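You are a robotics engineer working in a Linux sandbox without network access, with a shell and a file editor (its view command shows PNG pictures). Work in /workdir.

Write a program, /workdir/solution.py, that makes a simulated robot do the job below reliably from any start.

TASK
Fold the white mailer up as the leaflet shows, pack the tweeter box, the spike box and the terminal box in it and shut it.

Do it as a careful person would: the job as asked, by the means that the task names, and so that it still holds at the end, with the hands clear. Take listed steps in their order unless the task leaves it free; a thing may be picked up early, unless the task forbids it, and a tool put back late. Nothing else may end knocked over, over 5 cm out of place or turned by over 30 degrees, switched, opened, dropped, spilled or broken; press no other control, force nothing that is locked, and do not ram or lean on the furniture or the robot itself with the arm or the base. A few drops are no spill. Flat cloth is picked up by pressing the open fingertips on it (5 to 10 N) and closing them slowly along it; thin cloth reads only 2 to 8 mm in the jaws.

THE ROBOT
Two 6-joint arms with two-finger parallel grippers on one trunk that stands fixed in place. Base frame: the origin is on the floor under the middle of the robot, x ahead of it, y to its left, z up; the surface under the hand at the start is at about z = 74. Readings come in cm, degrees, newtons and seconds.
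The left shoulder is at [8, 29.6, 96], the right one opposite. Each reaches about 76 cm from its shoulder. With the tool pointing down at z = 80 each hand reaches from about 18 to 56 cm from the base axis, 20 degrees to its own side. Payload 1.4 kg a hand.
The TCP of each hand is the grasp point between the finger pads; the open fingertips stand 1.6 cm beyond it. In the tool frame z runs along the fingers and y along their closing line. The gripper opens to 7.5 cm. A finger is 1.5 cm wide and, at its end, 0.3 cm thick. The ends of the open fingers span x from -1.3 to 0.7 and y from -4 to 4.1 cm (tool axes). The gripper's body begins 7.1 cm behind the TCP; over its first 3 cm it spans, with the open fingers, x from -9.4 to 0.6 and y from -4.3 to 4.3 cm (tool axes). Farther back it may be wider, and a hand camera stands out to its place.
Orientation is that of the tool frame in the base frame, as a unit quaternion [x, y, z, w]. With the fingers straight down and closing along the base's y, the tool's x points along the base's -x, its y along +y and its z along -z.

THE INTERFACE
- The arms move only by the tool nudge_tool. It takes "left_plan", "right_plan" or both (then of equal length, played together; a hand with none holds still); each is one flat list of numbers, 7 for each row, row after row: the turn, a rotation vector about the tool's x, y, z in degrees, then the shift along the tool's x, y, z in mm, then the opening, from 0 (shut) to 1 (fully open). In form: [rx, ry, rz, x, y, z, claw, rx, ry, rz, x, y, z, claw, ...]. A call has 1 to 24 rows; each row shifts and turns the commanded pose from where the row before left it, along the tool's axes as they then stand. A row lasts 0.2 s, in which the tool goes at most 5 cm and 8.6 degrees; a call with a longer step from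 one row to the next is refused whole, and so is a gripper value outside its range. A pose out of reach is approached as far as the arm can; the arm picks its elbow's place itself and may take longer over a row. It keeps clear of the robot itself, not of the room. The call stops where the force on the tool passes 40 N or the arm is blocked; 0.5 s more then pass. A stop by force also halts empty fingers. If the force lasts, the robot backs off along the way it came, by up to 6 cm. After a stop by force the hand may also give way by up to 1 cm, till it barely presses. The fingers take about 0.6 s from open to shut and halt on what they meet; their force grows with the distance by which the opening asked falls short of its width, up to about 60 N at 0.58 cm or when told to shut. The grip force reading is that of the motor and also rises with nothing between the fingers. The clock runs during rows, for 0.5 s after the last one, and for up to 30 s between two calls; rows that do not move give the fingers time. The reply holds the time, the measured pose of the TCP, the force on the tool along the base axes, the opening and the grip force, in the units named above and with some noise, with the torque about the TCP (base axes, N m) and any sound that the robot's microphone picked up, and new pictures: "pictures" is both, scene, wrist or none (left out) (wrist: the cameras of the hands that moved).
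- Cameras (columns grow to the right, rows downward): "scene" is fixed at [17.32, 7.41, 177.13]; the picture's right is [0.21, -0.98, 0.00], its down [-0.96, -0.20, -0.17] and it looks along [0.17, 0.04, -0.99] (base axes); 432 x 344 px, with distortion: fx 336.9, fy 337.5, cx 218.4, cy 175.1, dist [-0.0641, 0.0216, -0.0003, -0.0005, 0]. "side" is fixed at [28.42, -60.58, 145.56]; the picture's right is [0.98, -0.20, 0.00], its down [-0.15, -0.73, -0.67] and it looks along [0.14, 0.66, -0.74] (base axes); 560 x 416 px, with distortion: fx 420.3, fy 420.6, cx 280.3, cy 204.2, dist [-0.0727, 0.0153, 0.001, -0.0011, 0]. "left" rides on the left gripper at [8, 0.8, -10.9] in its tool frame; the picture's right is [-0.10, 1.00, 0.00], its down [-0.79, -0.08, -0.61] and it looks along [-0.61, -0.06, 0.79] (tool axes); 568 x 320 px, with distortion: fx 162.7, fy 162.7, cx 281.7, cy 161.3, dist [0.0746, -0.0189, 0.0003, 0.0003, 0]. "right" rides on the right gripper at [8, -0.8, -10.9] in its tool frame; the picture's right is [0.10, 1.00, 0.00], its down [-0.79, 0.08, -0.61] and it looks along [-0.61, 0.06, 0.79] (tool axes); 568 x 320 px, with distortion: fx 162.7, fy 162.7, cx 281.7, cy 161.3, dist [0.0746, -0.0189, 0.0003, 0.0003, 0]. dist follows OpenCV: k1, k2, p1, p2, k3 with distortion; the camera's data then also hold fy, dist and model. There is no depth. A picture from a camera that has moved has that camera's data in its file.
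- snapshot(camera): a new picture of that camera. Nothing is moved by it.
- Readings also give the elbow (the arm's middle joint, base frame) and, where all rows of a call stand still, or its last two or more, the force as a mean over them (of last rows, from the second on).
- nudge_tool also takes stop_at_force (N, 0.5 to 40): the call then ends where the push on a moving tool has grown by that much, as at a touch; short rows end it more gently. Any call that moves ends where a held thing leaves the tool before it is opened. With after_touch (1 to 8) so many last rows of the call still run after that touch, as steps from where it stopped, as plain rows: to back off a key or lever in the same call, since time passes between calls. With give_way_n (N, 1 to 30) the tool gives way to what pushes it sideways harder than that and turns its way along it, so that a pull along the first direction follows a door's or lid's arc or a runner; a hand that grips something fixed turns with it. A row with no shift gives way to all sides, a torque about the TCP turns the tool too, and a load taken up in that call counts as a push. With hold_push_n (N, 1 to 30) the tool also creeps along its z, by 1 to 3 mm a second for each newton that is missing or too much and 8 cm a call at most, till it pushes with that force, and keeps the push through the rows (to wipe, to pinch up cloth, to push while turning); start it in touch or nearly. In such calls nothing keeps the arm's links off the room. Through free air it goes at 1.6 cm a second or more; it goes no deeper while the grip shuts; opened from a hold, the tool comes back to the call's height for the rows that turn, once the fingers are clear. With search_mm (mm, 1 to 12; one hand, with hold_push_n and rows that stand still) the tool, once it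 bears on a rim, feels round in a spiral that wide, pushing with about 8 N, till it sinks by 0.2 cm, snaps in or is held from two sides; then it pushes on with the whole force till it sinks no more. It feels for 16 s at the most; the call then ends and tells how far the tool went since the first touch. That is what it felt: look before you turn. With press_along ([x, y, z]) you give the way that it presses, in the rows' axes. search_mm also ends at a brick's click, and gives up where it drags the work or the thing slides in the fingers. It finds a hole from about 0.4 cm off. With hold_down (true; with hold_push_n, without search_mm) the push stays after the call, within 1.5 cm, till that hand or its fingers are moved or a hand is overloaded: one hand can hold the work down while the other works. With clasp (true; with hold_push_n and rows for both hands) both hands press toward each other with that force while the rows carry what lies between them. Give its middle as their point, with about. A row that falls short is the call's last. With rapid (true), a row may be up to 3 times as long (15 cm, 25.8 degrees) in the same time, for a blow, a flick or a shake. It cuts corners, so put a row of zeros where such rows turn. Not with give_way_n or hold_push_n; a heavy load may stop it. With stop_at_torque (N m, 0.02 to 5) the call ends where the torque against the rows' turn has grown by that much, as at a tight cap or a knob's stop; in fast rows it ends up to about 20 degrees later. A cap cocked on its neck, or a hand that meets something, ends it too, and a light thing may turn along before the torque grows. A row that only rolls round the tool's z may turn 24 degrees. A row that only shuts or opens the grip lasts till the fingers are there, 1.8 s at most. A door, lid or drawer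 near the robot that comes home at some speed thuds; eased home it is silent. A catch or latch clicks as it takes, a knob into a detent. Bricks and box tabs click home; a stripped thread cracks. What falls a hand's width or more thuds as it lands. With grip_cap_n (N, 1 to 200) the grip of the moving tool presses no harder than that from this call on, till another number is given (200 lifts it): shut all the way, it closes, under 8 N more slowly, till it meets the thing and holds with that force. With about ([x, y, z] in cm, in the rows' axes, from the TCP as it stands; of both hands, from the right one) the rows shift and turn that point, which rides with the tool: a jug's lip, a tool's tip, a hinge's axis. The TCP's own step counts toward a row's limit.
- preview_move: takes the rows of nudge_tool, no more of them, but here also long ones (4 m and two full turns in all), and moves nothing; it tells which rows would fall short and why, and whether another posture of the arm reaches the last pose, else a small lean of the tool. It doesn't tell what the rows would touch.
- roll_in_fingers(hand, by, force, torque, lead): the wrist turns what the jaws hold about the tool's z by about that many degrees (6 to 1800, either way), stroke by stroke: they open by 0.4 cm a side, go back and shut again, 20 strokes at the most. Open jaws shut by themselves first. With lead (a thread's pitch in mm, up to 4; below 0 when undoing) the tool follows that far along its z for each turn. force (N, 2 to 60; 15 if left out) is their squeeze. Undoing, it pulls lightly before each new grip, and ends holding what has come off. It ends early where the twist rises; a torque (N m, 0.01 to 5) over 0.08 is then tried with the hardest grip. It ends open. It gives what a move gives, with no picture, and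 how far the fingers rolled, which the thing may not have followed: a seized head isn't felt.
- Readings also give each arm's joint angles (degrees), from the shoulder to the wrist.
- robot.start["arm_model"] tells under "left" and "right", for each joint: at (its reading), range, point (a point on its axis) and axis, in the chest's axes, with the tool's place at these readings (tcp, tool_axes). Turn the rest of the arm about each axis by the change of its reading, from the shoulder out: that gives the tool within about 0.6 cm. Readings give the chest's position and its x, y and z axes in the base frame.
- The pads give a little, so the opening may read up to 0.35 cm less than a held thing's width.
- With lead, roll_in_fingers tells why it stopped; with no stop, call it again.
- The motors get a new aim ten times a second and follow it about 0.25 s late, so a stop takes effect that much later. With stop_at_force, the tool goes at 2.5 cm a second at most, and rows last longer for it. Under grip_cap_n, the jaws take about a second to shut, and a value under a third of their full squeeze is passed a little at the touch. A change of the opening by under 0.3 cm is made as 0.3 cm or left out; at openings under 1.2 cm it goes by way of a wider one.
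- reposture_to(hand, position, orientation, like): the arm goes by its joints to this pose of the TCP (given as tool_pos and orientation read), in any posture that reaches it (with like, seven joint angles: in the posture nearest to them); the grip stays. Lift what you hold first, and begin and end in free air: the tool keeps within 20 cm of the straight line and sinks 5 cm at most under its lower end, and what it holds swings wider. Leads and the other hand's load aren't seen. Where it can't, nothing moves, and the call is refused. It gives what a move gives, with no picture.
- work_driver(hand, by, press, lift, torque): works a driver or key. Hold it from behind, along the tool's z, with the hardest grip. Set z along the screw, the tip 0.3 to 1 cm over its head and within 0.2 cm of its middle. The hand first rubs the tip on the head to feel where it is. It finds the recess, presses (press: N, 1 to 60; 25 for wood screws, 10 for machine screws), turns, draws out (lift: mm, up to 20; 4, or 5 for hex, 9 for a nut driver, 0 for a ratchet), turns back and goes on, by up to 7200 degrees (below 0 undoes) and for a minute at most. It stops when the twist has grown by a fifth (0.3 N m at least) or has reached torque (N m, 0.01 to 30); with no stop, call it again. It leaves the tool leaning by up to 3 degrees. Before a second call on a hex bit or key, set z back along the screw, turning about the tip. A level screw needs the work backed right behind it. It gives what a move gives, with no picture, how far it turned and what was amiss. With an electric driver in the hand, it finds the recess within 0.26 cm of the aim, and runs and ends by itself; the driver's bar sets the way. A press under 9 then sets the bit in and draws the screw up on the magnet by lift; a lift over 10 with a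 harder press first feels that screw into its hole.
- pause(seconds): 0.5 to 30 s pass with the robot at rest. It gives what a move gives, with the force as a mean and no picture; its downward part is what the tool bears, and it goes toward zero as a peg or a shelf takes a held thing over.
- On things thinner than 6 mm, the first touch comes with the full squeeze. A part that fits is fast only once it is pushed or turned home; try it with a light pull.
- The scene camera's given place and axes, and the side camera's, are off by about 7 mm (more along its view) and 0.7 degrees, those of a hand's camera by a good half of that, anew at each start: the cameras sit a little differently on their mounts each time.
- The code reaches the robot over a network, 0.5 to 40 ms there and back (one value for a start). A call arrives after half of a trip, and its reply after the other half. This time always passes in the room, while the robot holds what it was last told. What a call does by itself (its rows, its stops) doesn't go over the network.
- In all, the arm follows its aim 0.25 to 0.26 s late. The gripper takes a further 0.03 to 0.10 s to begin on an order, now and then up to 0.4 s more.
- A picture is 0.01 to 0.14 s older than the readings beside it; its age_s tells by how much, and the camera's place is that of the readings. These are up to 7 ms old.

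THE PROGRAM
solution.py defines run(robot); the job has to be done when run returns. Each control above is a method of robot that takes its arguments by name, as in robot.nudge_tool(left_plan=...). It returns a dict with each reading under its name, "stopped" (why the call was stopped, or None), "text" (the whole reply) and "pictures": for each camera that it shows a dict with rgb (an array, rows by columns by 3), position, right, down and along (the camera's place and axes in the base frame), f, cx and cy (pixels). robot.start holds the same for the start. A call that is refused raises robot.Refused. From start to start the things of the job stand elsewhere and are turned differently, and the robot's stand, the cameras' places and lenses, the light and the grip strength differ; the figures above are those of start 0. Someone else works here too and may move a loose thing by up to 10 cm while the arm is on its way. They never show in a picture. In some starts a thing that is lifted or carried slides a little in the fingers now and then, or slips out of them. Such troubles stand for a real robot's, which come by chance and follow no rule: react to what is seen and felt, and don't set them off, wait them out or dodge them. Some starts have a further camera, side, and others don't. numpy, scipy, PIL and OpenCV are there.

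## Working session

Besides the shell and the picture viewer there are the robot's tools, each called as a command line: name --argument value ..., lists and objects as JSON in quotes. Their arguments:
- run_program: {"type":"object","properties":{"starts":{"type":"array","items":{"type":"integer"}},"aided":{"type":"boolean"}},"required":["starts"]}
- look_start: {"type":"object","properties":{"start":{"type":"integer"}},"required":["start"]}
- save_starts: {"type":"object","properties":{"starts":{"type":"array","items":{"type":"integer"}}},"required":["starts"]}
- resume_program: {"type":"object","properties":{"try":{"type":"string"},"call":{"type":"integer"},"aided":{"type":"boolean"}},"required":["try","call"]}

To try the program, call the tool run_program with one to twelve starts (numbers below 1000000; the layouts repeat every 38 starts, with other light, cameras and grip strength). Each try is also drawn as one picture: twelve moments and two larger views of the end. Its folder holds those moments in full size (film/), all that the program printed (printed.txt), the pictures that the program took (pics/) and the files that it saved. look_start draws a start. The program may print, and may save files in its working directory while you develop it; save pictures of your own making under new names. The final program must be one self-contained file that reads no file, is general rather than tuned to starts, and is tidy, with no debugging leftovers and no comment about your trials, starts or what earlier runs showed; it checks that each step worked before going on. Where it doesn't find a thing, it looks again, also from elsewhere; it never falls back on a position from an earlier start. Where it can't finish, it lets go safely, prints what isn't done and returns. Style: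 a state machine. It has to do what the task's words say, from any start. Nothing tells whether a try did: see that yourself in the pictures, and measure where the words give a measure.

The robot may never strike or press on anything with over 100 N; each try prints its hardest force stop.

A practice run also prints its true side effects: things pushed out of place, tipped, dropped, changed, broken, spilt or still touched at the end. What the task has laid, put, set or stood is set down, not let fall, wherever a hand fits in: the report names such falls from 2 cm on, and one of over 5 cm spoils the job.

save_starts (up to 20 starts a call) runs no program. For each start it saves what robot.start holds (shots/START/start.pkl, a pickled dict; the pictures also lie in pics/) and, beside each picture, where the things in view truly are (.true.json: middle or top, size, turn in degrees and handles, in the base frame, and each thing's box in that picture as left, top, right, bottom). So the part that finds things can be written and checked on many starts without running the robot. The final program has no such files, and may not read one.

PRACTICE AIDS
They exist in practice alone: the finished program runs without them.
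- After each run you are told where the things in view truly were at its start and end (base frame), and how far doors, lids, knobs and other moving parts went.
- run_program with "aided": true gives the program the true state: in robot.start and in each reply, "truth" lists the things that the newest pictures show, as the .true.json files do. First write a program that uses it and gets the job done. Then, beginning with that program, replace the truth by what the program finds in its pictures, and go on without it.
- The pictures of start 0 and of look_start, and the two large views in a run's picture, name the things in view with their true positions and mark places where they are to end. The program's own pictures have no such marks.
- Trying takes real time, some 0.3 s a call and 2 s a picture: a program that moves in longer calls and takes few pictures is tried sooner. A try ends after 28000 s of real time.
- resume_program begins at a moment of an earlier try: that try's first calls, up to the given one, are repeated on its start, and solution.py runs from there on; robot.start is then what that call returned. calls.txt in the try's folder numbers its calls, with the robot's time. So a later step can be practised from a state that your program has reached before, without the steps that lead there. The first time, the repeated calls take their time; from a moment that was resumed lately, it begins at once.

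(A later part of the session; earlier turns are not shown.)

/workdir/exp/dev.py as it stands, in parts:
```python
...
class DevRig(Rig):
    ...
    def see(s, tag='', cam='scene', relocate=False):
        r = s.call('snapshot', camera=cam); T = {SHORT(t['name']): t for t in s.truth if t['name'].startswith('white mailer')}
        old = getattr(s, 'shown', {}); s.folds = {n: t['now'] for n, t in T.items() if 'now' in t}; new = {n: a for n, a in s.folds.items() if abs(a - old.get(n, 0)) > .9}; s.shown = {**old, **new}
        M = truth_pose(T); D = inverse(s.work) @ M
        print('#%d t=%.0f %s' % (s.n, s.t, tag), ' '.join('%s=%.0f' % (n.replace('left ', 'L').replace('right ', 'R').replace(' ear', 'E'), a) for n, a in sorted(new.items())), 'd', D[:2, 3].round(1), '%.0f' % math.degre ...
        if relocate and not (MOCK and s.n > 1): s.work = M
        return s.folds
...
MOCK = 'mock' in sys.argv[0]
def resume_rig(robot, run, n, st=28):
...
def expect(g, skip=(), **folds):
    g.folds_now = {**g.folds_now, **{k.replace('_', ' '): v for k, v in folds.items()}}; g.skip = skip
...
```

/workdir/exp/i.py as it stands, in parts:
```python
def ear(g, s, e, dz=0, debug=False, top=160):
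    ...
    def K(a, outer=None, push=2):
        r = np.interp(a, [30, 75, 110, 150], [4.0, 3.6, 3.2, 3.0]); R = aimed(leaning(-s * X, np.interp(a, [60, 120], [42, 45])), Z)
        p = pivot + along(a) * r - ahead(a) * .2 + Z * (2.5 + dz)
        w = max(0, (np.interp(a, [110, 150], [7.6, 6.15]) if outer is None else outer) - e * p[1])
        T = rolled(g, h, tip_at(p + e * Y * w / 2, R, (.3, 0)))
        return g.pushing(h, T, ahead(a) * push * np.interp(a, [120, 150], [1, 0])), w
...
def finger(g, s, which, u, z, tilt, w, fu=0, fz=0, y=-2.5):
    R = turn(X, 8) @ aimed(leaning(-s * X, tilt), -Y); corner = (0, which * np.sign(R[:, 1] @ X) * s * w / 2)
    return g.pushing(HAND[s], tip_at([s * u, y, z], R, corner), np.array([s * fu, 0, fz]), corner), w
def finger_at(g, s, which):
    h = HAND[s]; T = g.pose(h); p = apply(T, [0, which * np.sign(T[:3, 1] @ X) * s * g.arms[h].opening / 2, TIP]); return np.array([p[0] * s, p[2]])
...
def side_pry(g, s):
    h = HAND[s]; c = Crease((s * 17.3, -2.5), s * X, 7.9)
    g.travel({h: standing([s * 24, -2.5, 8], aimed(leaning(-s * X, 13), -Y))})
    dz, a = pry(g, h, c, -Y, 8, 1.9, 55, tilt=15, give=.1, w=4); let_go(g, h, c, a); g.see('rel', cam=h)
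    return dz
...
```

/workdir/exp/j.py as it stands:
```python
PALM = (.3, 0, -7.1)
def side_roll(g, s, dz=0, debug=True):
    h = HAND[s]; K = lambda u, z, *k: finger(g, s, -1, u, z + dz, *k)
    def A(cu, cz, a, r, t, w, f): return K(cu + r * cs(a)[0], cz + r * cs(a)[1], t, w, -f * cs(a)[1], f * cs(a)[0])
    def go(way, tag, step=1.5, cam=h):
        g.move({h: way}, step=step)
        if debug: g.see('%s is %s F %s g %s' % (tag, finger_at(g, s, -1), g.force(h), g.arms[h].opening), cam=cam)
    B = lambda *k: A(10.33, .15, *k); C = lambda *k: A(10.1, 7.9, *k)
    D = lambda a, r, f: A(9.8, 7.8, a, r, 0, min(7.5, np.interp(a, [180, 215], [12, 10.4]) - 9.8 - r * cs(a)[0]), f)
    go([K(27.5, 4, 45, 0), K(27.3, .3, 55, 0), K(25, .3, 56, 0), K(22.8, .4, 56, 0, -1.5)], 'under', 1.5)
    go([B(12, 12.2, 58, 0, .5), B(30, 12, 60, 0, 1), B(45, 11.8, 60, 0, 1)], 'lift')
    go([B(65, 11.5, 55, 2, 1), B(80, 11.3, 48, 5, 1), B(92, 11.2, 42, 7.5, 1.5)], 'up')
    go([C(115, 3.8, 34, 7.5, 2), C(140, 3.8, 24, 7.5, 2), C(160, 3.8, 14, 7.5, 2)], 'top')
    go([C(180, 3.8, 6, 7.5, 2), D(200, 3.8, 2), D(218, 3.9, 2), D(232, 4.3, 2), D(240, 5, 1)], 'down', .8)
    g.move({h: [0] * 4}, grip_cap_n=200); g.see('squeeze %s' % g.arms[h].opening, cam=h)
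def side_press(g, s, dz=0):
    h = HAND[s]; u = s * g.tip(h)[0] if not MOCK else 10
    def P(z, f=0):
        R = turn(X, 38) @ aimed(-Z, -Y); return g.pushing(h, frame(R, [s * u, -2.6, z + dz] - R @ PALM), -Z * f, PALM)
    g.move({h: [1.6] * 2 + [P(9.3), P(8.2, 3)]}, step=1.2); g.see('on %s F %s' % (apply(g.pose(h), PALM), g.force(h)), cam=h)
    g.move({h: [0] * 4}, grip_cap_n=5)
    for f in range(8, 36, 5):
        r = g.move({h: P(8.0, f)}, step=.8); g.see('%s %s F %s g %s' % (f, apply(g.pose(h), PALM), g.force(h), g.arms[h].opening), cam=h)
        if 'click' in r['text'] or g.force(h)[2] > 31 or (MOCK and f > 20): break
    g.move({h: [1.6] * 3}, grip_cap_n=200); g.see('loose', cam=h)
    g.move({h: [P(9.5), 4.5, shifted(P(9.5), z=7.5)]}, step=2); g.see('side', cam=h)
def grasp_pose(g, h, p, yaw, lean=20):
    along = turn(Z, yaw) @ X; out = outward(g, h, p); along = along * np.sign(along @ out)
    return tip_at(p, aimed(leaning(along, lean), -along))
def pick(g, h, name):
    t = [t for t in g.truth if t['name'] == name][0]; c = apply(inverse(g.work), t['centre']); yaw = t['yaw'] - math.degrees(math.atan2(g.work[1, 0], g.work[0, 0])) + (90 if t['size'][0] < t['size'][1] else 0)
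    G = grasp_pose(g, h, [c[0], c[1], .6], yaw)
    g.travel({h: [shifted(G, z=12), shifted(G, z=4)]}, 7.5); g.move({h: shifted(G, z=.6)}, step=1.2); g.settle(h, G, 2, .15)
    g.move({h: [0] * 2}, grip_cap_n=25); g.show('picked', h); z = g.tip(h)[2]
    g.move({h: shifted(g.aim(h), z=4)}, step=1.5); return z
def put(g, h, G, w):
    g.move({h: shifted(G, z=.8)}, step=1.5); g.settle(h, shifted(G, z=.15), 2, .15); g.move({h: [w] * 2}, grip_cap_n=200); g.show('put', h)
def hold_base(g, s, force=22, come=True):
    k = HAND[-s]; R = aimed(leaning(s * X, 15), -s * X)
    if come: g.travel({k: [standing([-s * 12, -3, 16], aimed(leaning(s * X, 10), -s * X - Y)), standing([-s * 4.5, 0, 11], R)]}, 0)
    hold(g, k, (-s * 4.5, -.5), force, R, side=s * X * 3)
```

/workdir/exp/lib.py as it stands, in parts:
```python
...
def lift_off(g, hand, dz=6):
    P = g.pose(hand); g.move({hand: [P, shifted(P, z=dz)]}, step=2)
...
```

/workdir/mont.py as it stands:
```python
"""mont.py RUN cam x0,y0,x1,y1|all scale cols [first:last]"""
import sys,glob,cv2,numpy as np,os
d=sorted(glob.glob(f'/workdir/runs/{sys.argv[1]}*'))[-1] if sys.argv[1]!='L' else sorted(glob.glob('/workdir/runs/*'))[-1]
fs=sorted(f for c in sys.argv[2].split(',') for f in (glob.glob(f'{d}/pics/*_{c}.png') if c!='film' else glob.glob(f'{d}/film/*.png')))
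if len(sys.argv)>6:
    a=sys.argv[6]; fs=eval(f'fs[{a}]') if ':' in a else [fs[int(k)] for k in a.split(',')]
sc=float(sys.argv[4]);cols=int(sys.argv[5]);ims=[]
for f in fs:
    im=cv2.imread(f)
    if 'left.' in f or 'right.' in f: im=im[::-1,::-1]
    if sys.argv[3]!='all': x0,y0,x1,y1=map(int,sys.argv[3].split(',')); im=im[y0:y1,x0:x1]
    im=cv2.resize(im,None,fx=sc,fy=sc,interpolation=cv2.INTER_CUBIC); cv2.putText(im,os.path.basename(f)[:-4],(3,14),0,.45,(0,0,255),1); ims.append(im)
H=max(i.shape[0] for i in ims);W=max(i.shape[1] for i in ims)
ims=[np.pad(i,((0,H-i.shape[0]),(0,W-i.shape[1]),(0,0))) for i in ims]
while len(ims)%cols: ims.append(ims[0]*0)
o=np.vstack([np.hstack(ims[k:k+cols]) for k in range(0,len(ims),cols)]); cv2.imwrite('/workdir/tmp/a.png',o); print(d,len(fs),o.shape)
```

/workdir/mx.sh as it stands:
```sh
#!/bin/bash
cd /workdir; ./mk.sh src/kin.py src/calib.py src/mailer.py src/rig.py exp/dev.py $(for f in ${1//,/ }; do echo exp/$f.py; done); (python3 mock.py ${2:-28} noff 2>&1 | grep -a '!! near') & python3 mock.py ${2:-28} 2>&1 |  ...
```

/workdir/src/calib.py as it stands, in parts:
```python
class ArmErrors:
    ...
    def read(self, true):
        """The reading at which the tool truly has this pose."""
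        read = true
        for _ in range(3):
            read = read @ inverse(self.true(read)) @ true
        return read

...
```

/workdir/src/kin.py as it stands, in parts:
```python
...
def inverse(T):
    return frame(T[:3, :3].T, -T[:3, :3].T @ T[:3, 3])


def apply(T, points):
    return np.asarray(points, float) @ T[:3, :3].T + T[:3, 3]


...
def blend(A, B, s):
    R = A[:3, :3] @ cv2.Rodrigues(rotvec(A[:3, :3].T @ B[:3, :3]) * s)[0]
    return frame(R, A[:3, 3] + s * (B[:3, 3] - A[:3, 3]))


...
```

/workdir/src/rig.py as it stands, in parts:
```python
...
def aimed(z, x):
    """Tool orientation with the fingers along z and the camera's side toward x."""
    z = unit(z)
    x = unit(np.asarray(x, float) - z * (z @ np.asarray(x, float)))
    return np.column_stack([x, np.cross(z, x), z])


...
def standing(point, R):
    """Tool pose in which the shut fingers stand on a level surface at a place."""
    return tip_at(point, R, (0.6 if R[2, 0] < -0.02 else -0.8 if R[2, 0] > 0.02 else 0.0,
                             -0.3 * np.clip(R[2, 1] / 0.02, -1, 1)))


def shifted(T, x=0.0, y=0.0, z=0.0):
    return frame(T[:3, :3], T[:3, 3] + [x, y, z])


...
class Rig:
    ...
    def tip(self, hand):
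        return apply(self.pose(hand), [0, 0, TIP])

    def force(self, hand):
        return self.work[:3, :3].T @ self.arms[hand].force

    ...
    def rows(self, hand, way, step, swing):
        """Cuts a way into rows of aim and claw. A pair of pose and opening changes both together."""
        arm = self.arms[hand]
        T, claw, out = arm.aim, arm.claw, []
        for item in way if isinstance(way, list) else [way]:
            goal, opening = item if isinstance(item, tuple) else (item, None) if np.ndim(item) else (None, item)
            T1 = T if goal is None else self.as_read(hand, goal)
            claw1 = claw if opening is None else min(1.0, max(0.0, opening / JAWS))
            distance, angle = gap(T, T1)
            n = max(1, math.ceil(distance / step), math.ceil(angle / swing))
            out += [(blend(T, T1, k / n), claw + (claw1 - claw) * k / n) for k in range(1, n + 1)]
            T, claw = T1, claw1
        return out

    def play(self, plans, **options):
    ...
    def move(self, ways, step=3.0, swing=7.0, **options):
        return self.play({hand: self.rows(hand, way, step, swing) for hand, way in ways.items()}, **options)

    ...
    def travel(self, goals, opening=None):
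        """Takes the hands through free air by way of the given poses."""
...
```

```bash
cd /workdir; head -3 runs/065_start28/calls.txt | cut -c1-150; tail -3 runs/065_start28/calls.txt | cut -c1-150; wc -l runs/06[3-6]*/calls.txt; grep -n "32[0-3]\." runs/065_start28/calls.txt | cut -c1-120; sed -n 200,215p runs/065_start28/calls.txt | cut -c1-120
```

```text
1 0.1 s snapshot
2 3.5 s nudge_tool
3 5.0 s nudge_tool
232 346.6 s snapshot
233 350.0 s nudge_tool
234 350.1 s snapshot
  165 runs/063_start28/calls.txt
  166 runs/064_start28/calls.txt
  234 runs/065_start28/calls.txt
  238 runs/066_start28/calls.txt
  803 total
206:206 320.1 s nudge_tool
207:207 320.2 s snapshot
208:208 323.3 s nudge_tool
209:209 323.4 s snapshot
200 309.0 s nudge_tool
201 310.2 s nudge_tool
202 311.3 s nudge_tool
203 312.1 s nudge_tool
204 315.2 s nudge_tool
205 318.8 s nudge_tool
206 320.1 s nudge_tool
207 320.2 s snapshot
208 323.3 s nudge_tool
209 323.4 s snapshot
210 327.9 s nudge_tool
211 328.0 s snapshot
212 331.1 s nudge_tool
213 331.1 s snapshot
214 332.8 s nudge_tool
215 332.9 s snapshot
```

```bash
cd /workdir; diff <(head -207 runs/065_start28/calls.txt) <(head -207 runs/066_start28/calls.txt) | head -60; ls runs/066_start28 runs/066_start28/pics | head -30; python3 mont.py 066 film all 0.6 4
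```

```text
176,207c176,207
< 176 263.6 s nudge_tool
< 177 264.8 s nudge_tool
< 178 265.5 s nudge_tool
< 179 266.6 s nudge_tool
< 180 268.4 s nudge_tool
< 181 271.8 s nudge_tool
< 182 272.7 s nudge_tool
< 183 273.8 s nudge_tool
< 184 274.5 s nudge_tool
< 185 277.7 s nudge_tool
< 186 281.2 s nudge_tool
< 187 282.4 s nudge_tool
< 188 287.0 s nudge_tool
< 189 289.5 s pause
< 190 291.3 s nudge_tool
< 191 292.8 s nudge_tool
< 192 292.8 s snapshot
< 193 294.4 s nudge_tool
< 194 295.5 s nudge_tool
< 195 299.9 s nudge_tool
< 196 302.5 s pause
< 197 304.2 s nudge_tool
< 198 305.8 s nudge_tool
< 199 305.8 s snapshot
< 200 309.0 s nudge_tool
< 201 310.2 s nudge_tool
< 202 311.3 s nudge_tool
< 203 312.1 s nudge_tool
< 204 315.2 s nudge_tool
< 205 318.8 s nudge_tool
< 206 320.1 s nudge_tool
< 207 320.2 s snapshot
---
> 176 262.5 s nudge_tool
> 177 263.6 s nudge_tool
> 178 264.4 s nudge_tool
> 179 266.1 s nudge_tool
> 180 267.9 s nudge_tool
> 181 271.2 s nudge_tool
> 182 272.1 s nudge_tool
> 183 273.3 s nudge_tool
> 184 274.0 s nudge_tool
> 185 277.1 s nudge_tool
> 186 279.9 s nudge_tool
> 187 280.6 s nudge_tool
> 188 283.9 s nudge_tool
> 189 286.4 s pause
> 190 288.1 s nudge_tool
> 191 289.7 s nudge_tool
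> 192 289.7 s snapshot
> 193 291.2 s nudge_tool
> 194 292.4 s nudge_tool
> 195 296.8 s nudge_tool
> 196 299.3 s pause
> 197 301.1 s nudge_tool
> 198 302.6 s nudge_tool
> 199 302.7 s snapshot
> 200 305.8 s nudge_tool
> 201 307.1 s nudge_tool
runs/066_start28:
calls.txt
film
film.png
log.pkl
pics
printed.txt
solution.py

runs/066_start28/pics:
258_right.json
258_right.png
260_right.json
260_right.png
263_right.json
263_right.png
265_right.json
265_right.png
267_right.json
267_right.png
269_right.json
269_right.png
271_right.json
271_right.png
273_right.json
273_right.png
276_right.json
276_right.png
278_right.json
278_right.png
/workdir/runs/066_start28 12 (720, 1536, 3)
```

View /workdir/tmp/a.png

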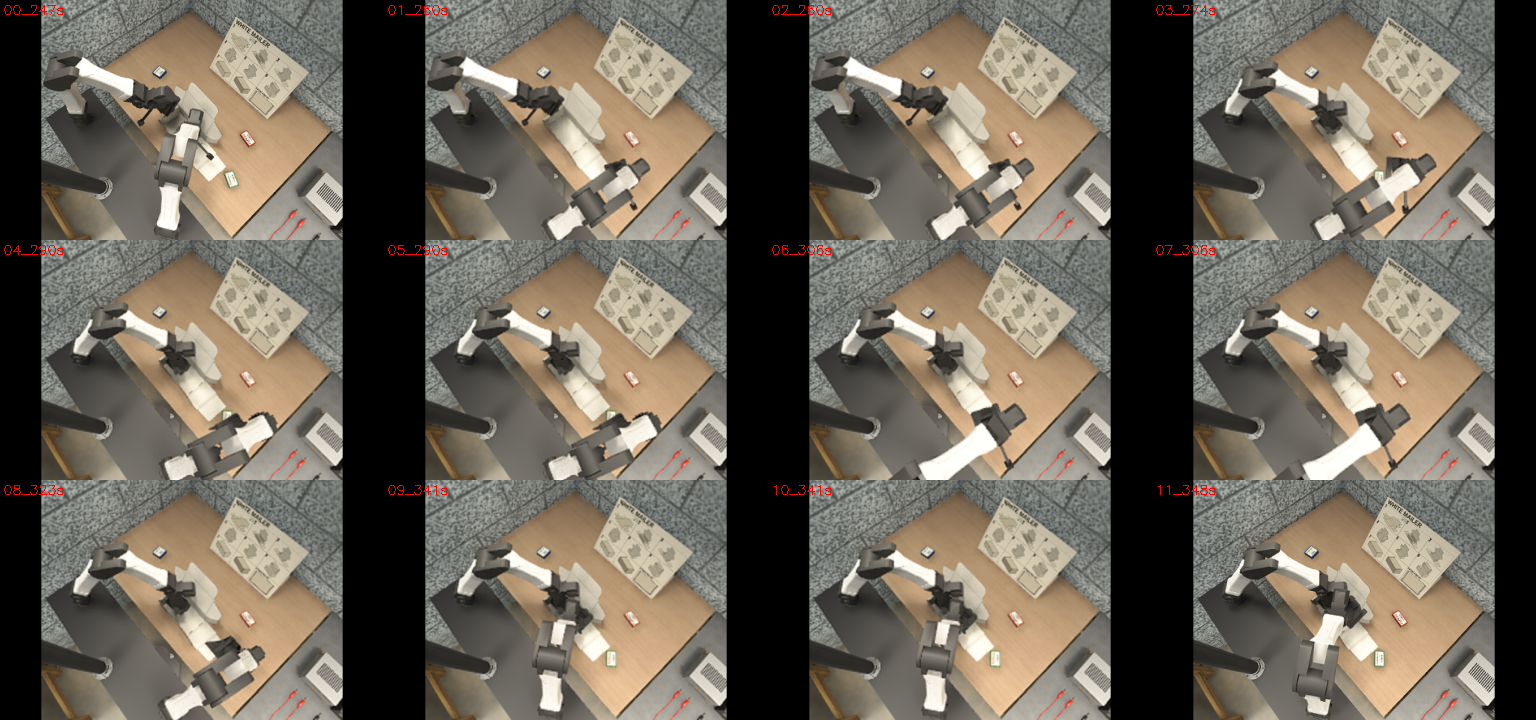

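```bash
cd /workdir; cat > exp/j1.py <<'E'
def run(robot):
    g = resume_rig(robot, '064', 166); h = 'right'
    expect(g, ('base',), front=88, back=88, lid=-19, left_front_ear=90, left_back_ear=90, left_outer=90, left_top=90, left_inner=90, right_back_ear=-38, right_front_ear=-7)
    lift_off(g, h, 11); g.see('start', relocate=True)
    for _ in range(3):
        g.travel({h: standing([22, -3, 14], aimed(-Z, -Y))}); g.see(cam=h)
        z = pick(g, h, 'terminal box'); G = grasp_pose(g, h, apply(inverse(g.work), [48, -42, 74 + z]), 90)
        if g.arms[h].opening > 4 and abs(g.tip(h)[2] - 4.5) < 1 or MOCK: break
    g.travel({h: shifted(G, z=4)}); put(g, h, G, 7); lift_off(g, h, 8)
    hold_base(g, 1)
    expect(g, ('base', 'right front ear')); ear(g, 1, -1); expect(g, ('base', 'right back ear'), right_front_ear=88); ear(g, 1, 1)
    expect(g, ('base', 'right outer', 'right top', 'right inner'), right_back_ear=88)
    dz = side_pry(g, 1); side_roll(g, 1, dz); side_press(g, 1, dz)
E
./mx.sh lib,h,i,j,j1 | grep -v 'finger-right'
```

```text
mock done 46 calls 86.39999999999998
  !! near call 187 r finger-front -0.1 row 17
  !! near call 189 r finger-front -0.1 row 0
  !! near call 193 r cam-right wing 0.2 row 2
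  !! near call 194 r cam-right wing -0.1 row 2; r finger-back -0.1 row 17
  !! near call 196 r finger-back -0.1 row 0
  !! near call 206 r finger-table 0.1 row 10
```

resume_program --try "064_start28" --call 166 --aided true

```text
start 28: the program ran to its end; ended at 353 s after 73 calls; force stops 0; side effects: mailer is still touched; picture: runs/067_start28/film.png
truly, at the start (base frame, cm): white mailer middle [35.5, 1.8, 74.1], turned -90.0 degrees; tweeter box middle [50.2, 34.7, 74.9], turned 11.0 degrees; white mailer inside top [35.9, 1.8, 74.3], turned -90.0 degrees; spike box middle [58.6, -23.6, 74.8], turned 80.0 degrees; terminal box middle [41.7, -29.9, 74.8], turned 43.0 degrees; white mailer left outer wall middle [35.4, 15.8, 74.1], turned to -0.0 degrees (shut 90.0, open 0.0); white mailer left front ear middle [26.0, 14.4, 74.1], turned to -0.0 degrees (shut 90.0, open 0.0); white mailer left wall top middle [35.4, 19.8, 74.1], turned to 0.0 degrees (shut 90.0, open 0.0); red lead middle [36.4, -63.0, 74.3]; white mailer front wall middle [25.9, 1.8, 74.1], turned to -0.0 degrees (shut 90.0, open 0.0); white mailer left back ear middle [44.8, 14.5, 74.1], turned to 0.0 degrees (shut 90.0, open 0.0); white mailer left inner wall middle [35.4, 23.7, 74.1], turned to 0.0 degrees (shut 90.0, open 0.0); white mailer back wall middle [45.0, 1.8, 74.1], turned to -0.0 degrees (shut 90.0, open 0.0); red plug middle [48.8, -60.6, 74.7], turned -90.0 degrees; red plug middle [48.8, -65.4, 74.7], turned -90.0 degrees; white mailer right front ear middle [26.1, -10.9, 74.1], turned to -0.0 degrees (shut 90.0, open 0.0)
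truly, at the end (base frame, cm): white mailer middle [39.4, 6.9, 74.1], turned -92.0 degrees; tweeter box middle [50.2, 34.7, 74.9], turned 11.0 degrees; white mailer inside top [39.8, 6.9, 74.3], turned -92.0 degrees; spike box middle [58.6, -23.6, 74.8], turned 80.0 degrees; terminal box middle [48.3, -42.3, 74.8], turned -1.0 degrees; white mailer front wall middle [33.6, 7.1, 77.8], turned to 90.5 degrees (shut 90.0, open 0.0); white mailer right inner wall middle [38.7, -12.5, 79.6], turned to 50.1 degrees (shut 90.0, open 0.0); white mailer right front ear middle [35.8, -3.1, 77.6], turned to 86.5 degrees (shut 90.0, open 0.0); white mailer right wall top middle [38.8, -10.8, 76.2], turned to 1.4 degrees (shut 90.0, open 0.0); white mailer back wall middle [45.4, 6.7, 77.8], turned to 89.3 degrees (shut 90.0, open 0.0); white mailer right back ear middle [42.3, -3.4, 77.7], turned to 86.0 degrees (shut 90.0, open 0.0); white mailer right lid wing middle [46.9, -5.3, 86.8], turned to 0.0 degrees (shut 90.0, open 0.0); white mailer right outer wall middle [38.9, -7.0, 75.1], turned to 15.5 degrees (shut 90.0, open 0.0); white mailer left inner wall middle [39.8, 16.5, 77.9], turned to 89.9 degrees (shut 90.0, open 0.0); white mailer left front ear middle [36.6, 17.0, 77.6], turned to 89.5 degrees (shut 90.0, open 0.0); white mailer left outer wall middle [39.8, 17.2, 77.8], turned to 89.6 degrees (shut 90.0, open 0.0)
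truly, parts that move: white mailer left outer wall turns from 90 (shut) to 0 (open) degrees: -0 at the start, -0 to 89.6 on the way, 89.6 at the end; white mailer left front ear turns from 90 (shut) to 0 (open) degrees: -0 at the start, -0 to 89.5 on the way, 89.5 at the end; white mailer left wall top turns from 90 (shut) to 0 (open) degrees: 0 at the start, 0 to 90.3 on the way, 89.6 at the end; white mailer front wall turns from 90 (shut) to 0 (open) degrees: -0 at the start, -0 to 91 on the way, 90.5 at the end; white mailer left back ear turns from 90 (shut) to 0 (open) degrees: 0 at the start, 0 to 89.5 on the way, 89.5 at the end; white mailer left inner wall turns from 90 (shut) to 0 (open) degrees: 0 at the start, 0 to 89.9 on the way, 89.9 at the end; white mailer back wall turns from 90 (shut) to 0 (open) degrees: -0 at the start, -0 to 89.3 on the way, 89.3 at the end; white mailer right front ear turns from 90 (shut) to 0 (open) degrees: -0 at the start, -7 to 155.1 on the way, 86.5 at the end
#168 t=250 start back=88 front=88 LbackE=90 LfrontE=90 Linner=89 Louter=90 Ltop=90 lid=-19 RfrontE=-7 d [-0.2  0.4] -2 
#170 t=252   d [0. 0.] 0 
  picked r tip [31.27  2.98  0.49] aim [31.35  2.59 -0.61] F [-0.4 -0.7  1.6] g 4.46
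  put r tip [41.09 12.14  0.54] aim [41.44 11.92 -0.45] F [-0.1 -0.   0.6] g 6.96
  hold l tip [-4.08 -1.2  -0.02] aim [-5.81 -4.79 -4.43] F [-2.1  0.7 23.9] g 0.0
#193 t=294 ear front=91 RbackE=-38 RfrontE=87 d [0.  0.1] 0 
#200 t=307 ear back=89 RbackE=87 d [0.1 0. ] 0 
  in [-0.04  0.11  0.27] [10.21 -0.08  8.5 ]
  pried 66.0 r 7.65 [3.18 0.6  3.3 ]
#208 t=322 rel Rinner=26 d [0.1 0.1] 0 
#210 t=325 under is [22.69  1.27] F [ 1.29  0.34 -0.8 ] g 0.0  d [0.1 0.1] 0 
#212 t=327 lift is [18.89  9.26] F [ 1.45  1.55 -0.4 ] g 0.0 Rinner=49 Router=21 Rtop=9 d [0.1 0.1] 0 
#214 t=329 up is [ 9.97 12.14] F [3.37 1.11 0.4 ] g 7.5 Rinner=39 Router=47 Rtop=6 d [0.1 0.1] 0 
#216 t=331 top is [7.08 9.95] F [ 1.83 -1.04 -1.  ] g 7.5 RfrontE=88 Rinner=33 Router=58 Rtop=4 d [0.1 0.1] 0 
  >>217 stopped in row 11 (right hand): the held thing left the tool; the commanded pose is now the measured one
#218 t=334 down is [10.02  7.19] F [-0.92  0.57 -0.3 ] g 2.98 RbackE=88 Rinner=28 Router=73 Rtop=2 d [ 0.3 -0. ] 0 
#220 t=336 squeeze 0.28 Rinner=14 Rtop=10 d [-1.2  0.2] -0 
#222 t=339 on [10.94 -2.43  8.25] F [0.89 0.43 2.8 ] RbackE=86 RfrontE=87 Rinner=66 Router=0 d [-8.   1.4] 3 
#225 t=342 8 [10.63 -2.46  8.22] F [ 0.86 -1.97  8.4 ] g 0.28 Rinner=84 Rtop=4 d [-7.8  2.1] 1 
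#227 t=344 13 [10.69 -2.48  8.13] F [ 0.11 -0.4  12.4 ] g 0.28 Rinner=87 Rtop=1 d [-7.8  2.1] 1 
#229 t=345 18 [10.72 -2.55  8.04] F [ 0.24 -1.39 19.5 ] g 0.28 Rinner=88 d [-7.8  2.1] 1 
#231 t=346 23 [10.8  -2.65  7.94] F [ 1.38 -2.56 25.9 ] g 0.28 Rtop=-1 d [-7.8  2.1] 1 
#233 t=347 28 [11.01 -2.99  7.49] F [ 2.4  -3.23 28.7 ] g 0.28 Rinner=89 d [-7.8  2.1] 1 
#235 t=348 33 [10.91 -3.1   7.45] F [ 1.94 -1.34 32.9 ] g 0.28  d [-7.8  2.1] 1 
#237 t=350 loose Rinner=79 Rtop=-2 d [-7.8  2.1] 1 
#239 t=353 side Rinner=50 Router=16 Rtop=1 d [-7.6  2.1] -0
```

```bash
cd /workdir; python3 - <<'E'
s=open('exp/j.py').read()
a=s.index('def side_roll'); b=s.index('def side_press')
s=s[:a]+'''def side_roll(g, s, dz=0, debug=True):
    h = HAND[s]; K = lambda u, z, *k: finger(g, s, -1, u, z + dz, *k)
    def go(way, tag, step=1.5, cam=h):
        g.move({h: way}, step=step)
        if debug: g.see('%s is %s F %s g %s' % (tag, finger_at(g, s, -1), g.force(h), g.arms[h].opening), cam=cam)
    go([K(27.5, 4, 45, 0), K(27.3, .3, 55, 0), K(25, .3, 56, 0), K(22.6, .4, 56, 0, -1.5), K(21, 2.7, 58, 0, -1, .5), K(19.2, 5.7, 60, 0, -1, .5), K(16.4, 8.6, 60, 0, -1, .5)], 'lift', 1.5)
    go([K(13.1, 10.1, 56, 2.5, -1, 0), K(10, 10.4, 48, 6, -1, 0)], 'up', 1)
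    go([K(8.2, 10, 44, 6.2, -1, -1), K(7.2, 9.1, 40, 5.6, -1.5, -1.5)], 'top', .8)
    go([K(6.7, 7.4, 27, 5, -1, -2), K(7.2, 5.4, 14, 3.8, -.5, -2), K(8.1, 4.2, 5, 2.5, 0, -2), K(8.4, 3.6, 0, 2.1, 0, -1)], 'down', .8)
    g.move({h: [0] * 4}, grip_cap_n=200); g.see('squeeze %s' % g.arms[h].opening, cam=h)
'''+s[b:]
open('exp/j.py','w').write(s)
s=open('src/rig.py').read()
s=s.replace('''            out += [(blend(T, T1, k / n), claw + (claw1 - claw) * k / n) for k in range(1, n + 1)]
            T, claw = T1, claw1
        return out
''','''            late = goal is not None
            out += [(blend(T, T1, k / n), claw + (claw1 - claw) * (k - late) / n) for k in range(1, n + 1)]
            T, claw = T1, claw1
        return out if out[-1][1] == claw else out + [(T, claw)]
''')
open('src/rig.py','w').write(s)
E
cat > exp/j1.py <<'E'
def run(robot):
    g = resume_rig(robot, '067', 208); h = 'right'
    expect(g, ('base', 'right outer', 'right top', 'right inner'), front=88, back=88, lid=-19, left_front_ear=90, left_back_ear=90, left_outer=90, left_top=90, left_inner=90, right_back_ear=88, right_front_ear=88)
    assert MOCK or abs(g.tip(h)[0] - 20) < 3
    side_roll(g, 1, .27); side_press(g, 1, .27)
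E
./mx.sh lib,h,i,j,j1 | grep -v 'finger-right'
```

```text
mock done 13 calls 23.90000000000001
```

resume_program --try "067_start28" --call 208 --aided true

```text
start 28: the program ran to its end; ended at 352 s after 29 calls; force stops 0; side effects: mailer is still touched; picture: runs/068_start28/film.png
truly, at the start (base frame, cm): white mailer middle [35.5, 1.8, 74.1], turned -90.0 degrees; tweeter box middle [50.2, 34.7, 74.9], turned 11.0 degrees; white mailer inside top [35.9, 1.8, 74.3], turned -90.0 degrees; spike box middle [58.6, -23.6, 74.8], turned 80.0 degrees; terminal box middle [41.7, -29.9, 74.8], turned 43.0 degrees; white mailer left outer wall middle [35.4, 15.8, 74.1], turned to -0.0 degrees (shut 90.0, open 0.0); white mailer left front ear middle [26.0, 14.4, 74.1], turned to -0.0 degrees (shut 90.0, open 0.0); white mailer left wall top middle [35.4, 19.8, 74.1], turned to 0.0 degrees (shut 90.0, open 0.0); red lead middle [36.4, -63.0, 74.3]; white mailer front wall middle [25.9, 1.8, 74.1], turned to -0.0 degrees (shut 90.0, open 0.0); white mailer left back ear middle [44.8, 14.5, 74.1], turned to 0.0 degrees (shut 90.0, open 0.0); white mailer left inner wall middle [35.4, 23.7, 74.1], turned to 0.0 degrees (shut 90.0, open 0.0); white mailer back wall middle [45.0, 1.8, 74.1], turned to -0.0 degrees (shut 90.0, open 0.0); red plug middle [48.8, -60.6, 74.7], turned -90.0 degrees; red plug middle [48.8, -65.4, 74.7], turned -90.0 degrees; white mailer right front ear middle [26.1, -10.9, 74.1], turned to -0.0 degrees (shut 90.0, open 0.0)
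truly, at the end (base frame, cm): white mailer middle [37.3, -0.7, 74.1], turned -91.0 degrees; tweeter box middle [50.2, 34.7, 74.9], turned 11.0 degrees; white mailer inside top [37.7, -0.7, 74.3], turned -91.0 degrees; spike box middle [58.6, -23.6, 74.8], turned 80.0 degrees; terminal box middle [48.3, -42.3, 74.8], turned -1.0 degrees; white mailer left inner wall middle [37.4, 8.9, 77.9], turned to 89.8 degrees (shut 90.0, open 0.0); white mailer right inner wall middle [37.2, -12.1, 81.5], turned to 74.9 degrees (shut 90.0, open 0.0); white mailer left front ear middle [34.2, 9.3, 77.6], turned to 89.5 degrees (shut 90.0, open 0.0); white mailer left outer wall middle [37.4, 9.6, 77.8], turned to 89.6 degrees (shut 90.0, open 0.0); white mailer right lid wing middle [45.1, -12.7, 86.8], turned to 0.0 degrees (shut 90.0, open 0.0); white mailer front wall middle [31.5, -0.7, 77.8], turned to 91.0 degrees (shut 90.0, open 0.0); white mailer left wall top middle [37.4, 9.3, 81.5], turned to 89.7 degrees (shut 90.0, open 0.0); white mailer right wall top middle [37.2, -15.6, 80.2], turned to 38.2 degrees (shut 90.0, open 0.0); white mailer back wall middle [43.3, -0.8, 77.8], turned to 89.4 degrees (shut 90.0, open 0.0); white mailer right back ear middle [40.5, -10.9, 77.7], turned to 86.6 degrees (shut 90.0, open 0.0); white mailer right outer wall middle [37.2, -13.3, 77.0], turned to 51.4 degrees (shut 90.0, open 0.0)
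truly, parts that move: white mailer left outer wall turns from 90 (shut) to 0 (open) degrees: -0 at the start, -0 to 89.6 on the way, 89.6 at the end; white mailer left front ear turns from 90 (shut) to 0 (open) degrees: -0 at the start, -0 to 89.5 on the way, 89.5 at the end; white mailer left wall top turns from 90 (shut) to 0 (open) degrees: 0 at the start, 0 to 90.3 on the way, 89.7 at the end; white mailer front wall turns from 90 (shut) to 0 (open) degrees: -0 at the start, -0 to 91 on the way, 91 at the end; white mailer left back ear turns from 90 (shut) to 0 (open) degrees: 0 at the start, 0 to 89.5 on the way, 89.5 at the end; white mailer left inner wall turns from 90 (shut) to 0 (open) degrees: 0 at the start, 0 to 89.8 on the way, 89.8 at the end; white mailer back wall turns from 90 (shut) to 0 (open) degrees: -0 at the start, -0 to 89.4 on the way, 89.4 at the end; white mailer right front ear turns from 90 (shut) to 0 (open) degrees: -0 at the start, -7 to 155.1 on the way, 89.5 at the end
#210 t=327 lift is [16.36  9.41] F [ 2.37  0.97 -0.3 ] g 0.0 back=89 front=91 LfrontE=90 Linner=90 Louter=90 Ltop=90 RbackE=87 RfrontE=87 Rinner=44 Router=39 Rtop=8 d [0.1 0.1] 0 
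#212 t=329 up is [ 9.65 11.72] F [-0.22  0.79  0.  ] g 6.04 RbackE=88 RfrontE=89 Rinner=48 Router=72 Rtop=8 d [0.1 0.1] 0 
#214 t=331 top is [ 6.72 10.49] F [1.49 0.35 1.6 ] g 5.67 RbackE=89 Rinner=58 Router=84 Rtop=12 d [0.1 0.1] 0 
#216 t=334 down is [8.33 5.22] F [ 0.82 -0.67  2.9 ] g 1.97 RbackE=90 RfrontE=90 Rinner=140 Router=90 Rtop=13 d [0.1 0.1] 0 
#218 t=335 squeeze 1.04 Rinner=129 Rtop=43 d [0.1 0. ] 0 
#220 t=338 on [ 9.8  -3.65  9.33] F [ 0.01 -3.5   4.4 ] Rinner=126 Rtop=46 d [0.1 0.2] 1 
#223 t=342 8 [10.03 -3.55  8.83] F [ 0.69 -2.98  8.1 ] g 0.88 Rinner=121 Rtop=59 d [0.1 0.2] 1 
#225 t=343 13 [10.04 -3.59  8.76] F [ 0.1 -3.3 15. ] g 0.87  d [0.1 0.2] 1 
#227 t=344 18 [10.09 -3.63  8.73] F [-0.11 -2.9  18.1 ] g 0.87 Rinner=120 Rtop=60 d [0.1 0.2] 1 
#229 t=345 23 [10.2  -3.83  8.63] F [-0.96 -1.33 25.5 ] g 0.87  d [0.1 0.2] 1 
#231 t=346 28 [10.34 -4.    8.27] F [-0.15 -1.61 27.3 ] g 0.87  d [0.1 0.2] 1 
#233 t=348 33 [10.39 -4.08  8.18] F [-1.69 -0.45 32.6 ] g 0.87 Rinner=119 Rtop=61 d [0.1 0.2] 1 
#235 t=349 loose Rinner=104 Rtop=71 d [0.1 0.2] 1 
#237 t=352 side RbackE=87 Rinner=75 Router=51 Rtop=38 d [0.1 0.2] 1
```

```bash
cd /workdir; cat runs/063_start28/printed.txt runs/064_start28/printed.txt | cut -c1-170; python3 mont.py 068 right 130,0,480,260 1.1 4 3:11
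```

```text
#149 t=231 [-10.01   1.23   2.19] [-10.09  -4.09   9.07] F [ 0.8 -2.   0.2] g 1.51 back=86 front=86 LbackE=90 LfrontE=90 Linner=124 Louter=90 Ltop=49 RbackE=-38 RfrontE=-
#151 t=233 [-10.09   1.6    1.51] [-10.08  -3.97   8.2 ] F [-0.6 -7.9 22.3] g 1.46 Linner=105 Ltop=70 d [-0.2  0.3] -2 
#153 t=235 [-10.2    1.36   0.99] [-10.15  -4.15   7.73] F [-0.8 -8.6 34.2] g 1.47  d [-0.2  0.3] -2 
  >>154 stopped in row 5 (left hand): the force on the tool passed its limit at 40 N (the readings are from after the stop); the commanded pose is now the measured one
#155 t=237 [-9.82  1.86  1.88] [-9.87 -3.85  8.45] F [-0.2 -1.8  6.7] g 1.47 Linner=111 Ltop=64 d [-0.   0.5] -2 
#157 t=243 squeeze 0.88 Linner=115 Ltop=65 d [0.2 0.5] -3 
#159 t=244  Linner=111 Ltop=64 d [0.1 0.5] -3 
#161 t=245 [-10.28   2.29   2.  ] [-10.23  -3.29   8.68] F [ 0.6 -1.5  0.9] g 1.59 Linner=112 Ltop=62 d [-0.5  0.7] -3 
#163 t=247 open Linner=107 Louter=89 Ltop=53 d [-0.8  0.7] -4 
#165 t=248 up LbackE=88 LfrontE=88 Linner=75 Louter=82 Ltop=39 Router=1 d [-1.7  0.4] -2 tilt 1
#150 t=233 [-10.04   1.6    1.7 ] [-10.12  -3.89   8.46] F [-1.4 -6.9 14.3] g 1.47 back=86 front=86 LbackE=90 LfrontE=90 Linner=121 Louter=90 Ltop=53 RbackE=-38 RfrontE=-
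#152 t=235 squeeze 0.93 4.1 Linner=118 Ltop=62 d [-0.2  0.3] -2 
#154 t=236 [-10.29   1.6    1.53] [-10.26  -3.9    8.28] F [-0.8 -8.5 20.7] g 0.93 Linner=114 Ltop=66 d [-0.2  0.3] -2 
  >>155 heard: click, click
#156 t=237 [-10.32   1.58   1.3 ] [-10.24  -3.95   8.02] F [-1.8 -8.6 26.9] g 0.96 Linner=100 Ltop=80 d [-0.2  0.3] -2 
#158 t=240  back=88 front=88 Linner=99 Ltop=82 d [-0.2  0.4] -2 
#160 t=241  Linner=89 Ltop=92 d [-0.2  0.4] -2 
#162 t=244 [-10.25   2.69   2.55] [-10.18  -3.05   9.1 ] F [ 1.   0.6 -0.3] g 1.55 Ltop=90 d [-0.2  0.4] -2 
#164 t=245 open  d [-0.2  0.4] -2 
#166 t=247 up  d [-0.2  0.4] -2 
/workdir/runs/068_start28 8 (572, 1540, 3)
```

View /workdir/tmp/a.png

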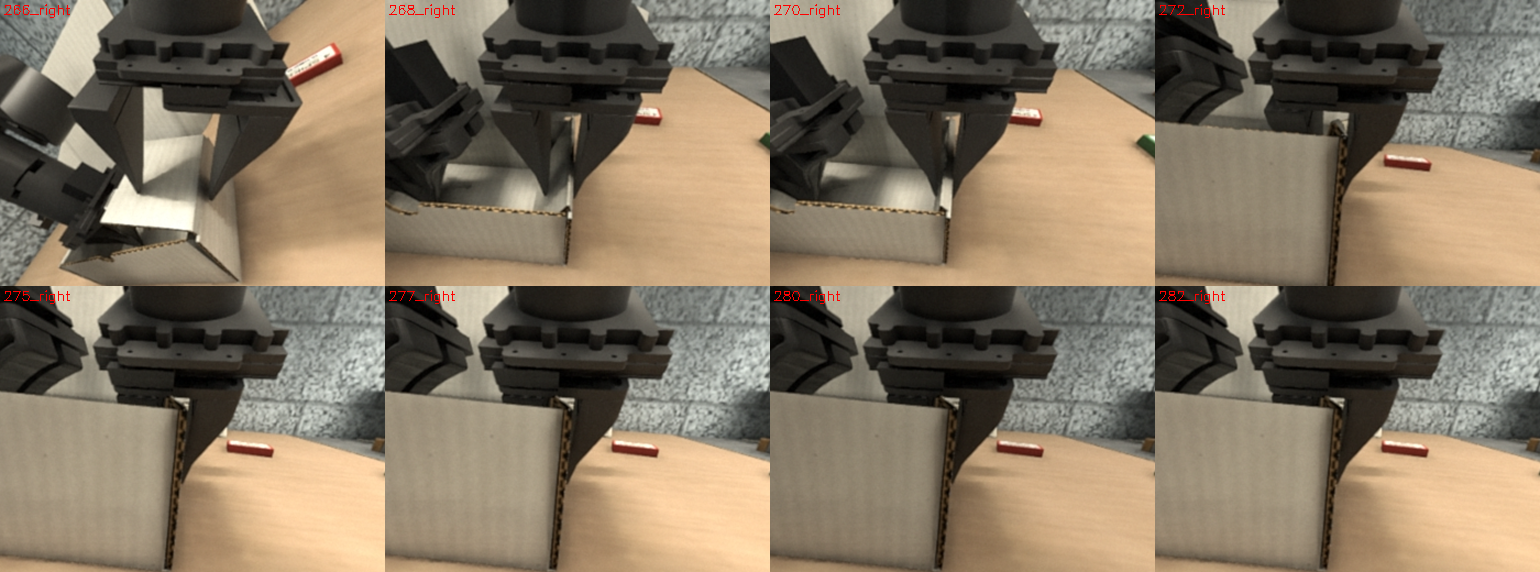

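```bash
cd /workdir; python3 - <<'E'
s=open('exp/j.py').read()
s=s.replace("g.move({h: [0] * 4}, grip_cap_n=5)\n","g.move({h: [1.02] * 3})\n")
open('exp/j.py','w').write(s)
E
cat > exp/j1.py <<'E'
def run(robot):
    g = resume_rig(robot, '068', 218); h = 'right'
    expect(g, ('base', 'right outer', 'right top', 'right inner'), front=88, back=88, lid=-19, left_front_ear=90, left_back_ear=90, left_outer=90, left_top=90, left_inner=90, right_back_ear=88, right_front_ear=88)
    side_press(g, 1, .27)
E
./mx.sh lib,h,i,j,j1 | grep -v 'finger-right'
```

```text
mock done 8 calls 11.599999999999998
```

resume_program --try "068_start28" --call 218 --aided true

```text
start 28: the program ran to its end; ended at 346 s after 11 calls; force stops 0; side effects: mailer is still touched; picture: runs/069_start28/film.png
truly, at the start (base frame, cm): white mailer middle [35.5, 1.8, 74.1], turned -90.0 degrees; tweeter box middle [50.2, 34.7, 74.9], turned 11.0 degrees; white mailer inside top [35.9, 1.8, 74.3], turned -90.0 degrees; spike box middle [58.6, -23.6, 74.8], turned 80.0 degrees; terminal box middle [41.7, -29.9, 74.8], turned 43.0 degrees; white mailer left outer wall middle [35.4, 15.8, 74.1], turned to -0.0 degrees (shut 90.0, open 0.0); white mailer left front ear middle [26.0, 14.4, 74.1], turned to -0.0 degrees (shut 90.0, open 0.0); white mailer left wall top middle [35.4, 19.8, 74.1], turned to 0.0 degrees (shut 90.0, open 0.0); red lead middle [36.4, -63.0, 74.3]; white mailer front wall middle [25.9, 1.8, 74.1], turned to -0.0 degrees (shut 90.0, open 0.0); white mailer left back ear middle [44.8, 14.5, 74.1], turned to 0.0 degrees (shut 90.0, open 0.0); white mailer left inner wall middle [35.4, 23.7, 74.1], turned to 0.0 degrees (shut 90.0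, open 0.0); white mailer back wall middle [45.0, 1.8, 74.1], turned to -0.0 degrees (shut 90.0, open 0.0); red plug middle [48.8, -60.6, 74.7], turned -90.0 degrees; red plug middle [48.8, -65.4, 74.7], turned -90.0 degrees; white mailer right front ear middle [26.1, -10.9, 74.1], turned to -0.0 degrees (shut 90.0, open 0.0)
truly, at the end (base frame, cm): white mailer middle [37.4, -0.7, 74.1], turned -90.0 degrees; tweeter box middle [50.2, 34.7, 74.9], turned 11.0 degrees; white mailer inside top [37.8, -0.7, 74.3], turned -90.0 degrees; spike box middle [58.6, -23.6, 74.8], turned 80.0 degrees; terminal box middle [48.3, -42.3, 74.8], turned -1.0 degrees; white mailer right wall top middle [37.4, -10.7, 81.5], turned to 83.7 degrees (shut 90.0, open 0.0); white mailer left inner wall middle [37.4, 8.9, 77.9], turned to 89.8 degrees (shut 90.0, open 0.0); white mailer left outer wall middle [37.4, 9.7, 77.8], turned to 89.6 degrees (shut 90.0, open 0.0); white mailer front wall middle [31.6, -0.7, 77.8], turned to 90.9 degrees (shut 90.0, open 0.0); white mailer right lid wing middle [45.3, -12.6, 86.8], turned to 0.0 degrees (shut 90.0, open 0.0); white mailer right inner wall middle [37.4, -10.3, 77.9], turned to 95.7 degrees (shut 90.0, open 0.0); white mailer right outer wall middle [37.4, -11.0, 77.8], turned to 89.7 degrees (shut 90.0, open 0.0); white mailer left wall top middle [37.4, 9.3, 81.5], turned to 89.7 degrees (shut 90.0, open 0.0); white mailer right back ear middle [40.7, -10.7, 77.7], turned to 89.5 degrees (shut 90.0, open 0.0); white mailer back wall middle [43.4, -0.7, 77.8], turned to 89.4 degrees (shut 90.0, open 0.0); white mailer right front ear middle [34.2, -10.7, 77.6], turned to 89.5 degrees (shut 90.0, open 0.0)
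truly, parts that move: white mailer left outer wall turns from 90 (shut) to 0 (open) degrees: -0 at the start, -0 to 89.6 on the way, 89.6 at the end; white mailer left front ear turns from 90 (shut) to 0 (open) degrees: -0 at the start, -0 to -0 on the way, -0 at the end; white mailer left wall top turns from 90 (shut) to 0 (open) degrees: 0 at the start, 0 to 89.7 on the way, 89.7 at the end; white mailer front wall turns from 90 (shut) to 0 (open) degrees: -0 at the start, -0 to 91 on the way, 90.9 at the end; white mailer left back ear turns from 90 (shut) to 0 (open) degrees: 0 at the start, 0 to 0 on the way, 0 at the end; white mailer left inner wall turns from 90 (shut) to 0 (open) degrees: 0 at the start, 0 to 89.8 on the way, 89.8 at the end; white mailer back wall turns from 90 (shut) to 0 (open) degrees: -0 at the start, -0 to 89.4 on the way, 89.4 at the end; white mailer right front ear turns from 90 (shut) to 0 (open) degrees: -0 at the start, -0 to 90.3 on the way, 89.5 at the end
#220 t=338 on [ 9.79 -3.63  9.38] F [ 0.22 -3.8   4.7 ] back=89 front=91 Linner=90 Louter=90 Ltop=90 RbackE=90 RfrontE=90 Rinner=126 Router=90 Rtop=46 d [0.1 0.3] 2 
  >>221 stopped in row 2 (right hand): the held thing left the tool; the commanded pose is now the measured one
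#223 t=341 8 [10.02 -3.46  8.79] F [ 0.91 -6.77 19.5 ] g 1.0 Rinner=120 Rtop=59 d [0.  0.3] 1 
  >>224 heard: click, click
#225 t=343 13 [ 9.99 -3.5   8.51] F [-0.28 -7.01 23.4 ] g 0.98 Rinner=97 Rtop=84 d [0.  0.3] 1 
#227 t=344 loose Rinner=96 d [0.1 0.3] 2 
#229 t=346 side  d [0.1 0.3] 2
```

```bash
cd /workdir; python3 tmp/lg.py 069 219 229 left; python3 tmp/lg.py 067 212 222 left; cat tmp/lg.py
```

```text
219 l  [-3.98 -1.03 -0.02] aim [-5.81 -4.79 -4.43] F [-2.4 -0.4 23.6]
221 l  [-4.17 -0.81  0.37] aim [-5.81 -4.79 -4.43] F [0.1 0.6 1.9]
222 l  [-4.15 -0.8   0.37] aim [-4.17 -0.81  0.37] F [-0.3 -0.   1.3]
224 l  [-4.14 -0.8   0.37] aim [-4.17 -0.81  0.37] F [1.4 0.2 1.2]
226 l  [-4.12 -0.84  0.37] aim [-4.17 -0.81  0.37] F [ 0.2 -0.1  1.8]
228 l  [-4.12 -0.85  0.37] aim [-4.17 -0.81  0.37] F [-0.9 -0.9  3.2]
213 l  [-4.05 -1.16 -0.02] aim [-5.81 -4.79 -4.43] F [-2.1  0.5 21.7]
215 l  [-4.05 -1.16 -0.02] aim [-5.81 -4.79 -4.43] F [-2.4  0.  23.2]
217 l  [-4.21 -0.9   0.37] aim [-5.81 -4.79 -4.43] F [-0.2  0.4 -0.2]
219 l  [-4.19 -0.88  0.37] aim [-4.21 -0.9   0.37] F [-0.1  0.7  1.1]
221 l  [-4.19 -0.89  0.36] aim [-4.21 -0.9   0.37] F [-0.9 -0.1  0.3]
import pickle,numpy as np,sys,glob
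sys.path.insert(0,'/workdir'); import solution as S, tl
np.set_printoptions(precision=2,suppress=True,linewidth=200)
f=open(glob.glob(f'/workdir/runs/{sys.argv[1]}*/log.pkl')[0],'rb'); a,b=int(sys.argv[2]),int(sys.argv[3]); hs=sys.argv[4:] or S.HANDS
st=tl.start(28); A={h:S.Arm(h,st,S.frame(None,[0,0,96])) for h in S.HANDS}
for h,x in pickle.load(open('/workdir/tmp/x28.pkl','rb')).items(): A[h].errors.x=x
while True:
    try: d=pickle.load(f)
    except EOFError: break
    W=S.inverse(d['work']); t=lambda h,k: S.apply(W@A[h].errors.true(d[h][k]),[0,0,1.6])
    if a<=d['n']<=b: print(d['n'],*[f"{h[0]}{'*' if d[h][4] else ' '} {t(h,1)} aim {t(h,0)} F {(W[:3,:3]@d[h][2]).round(1)}" for h in hs])
```

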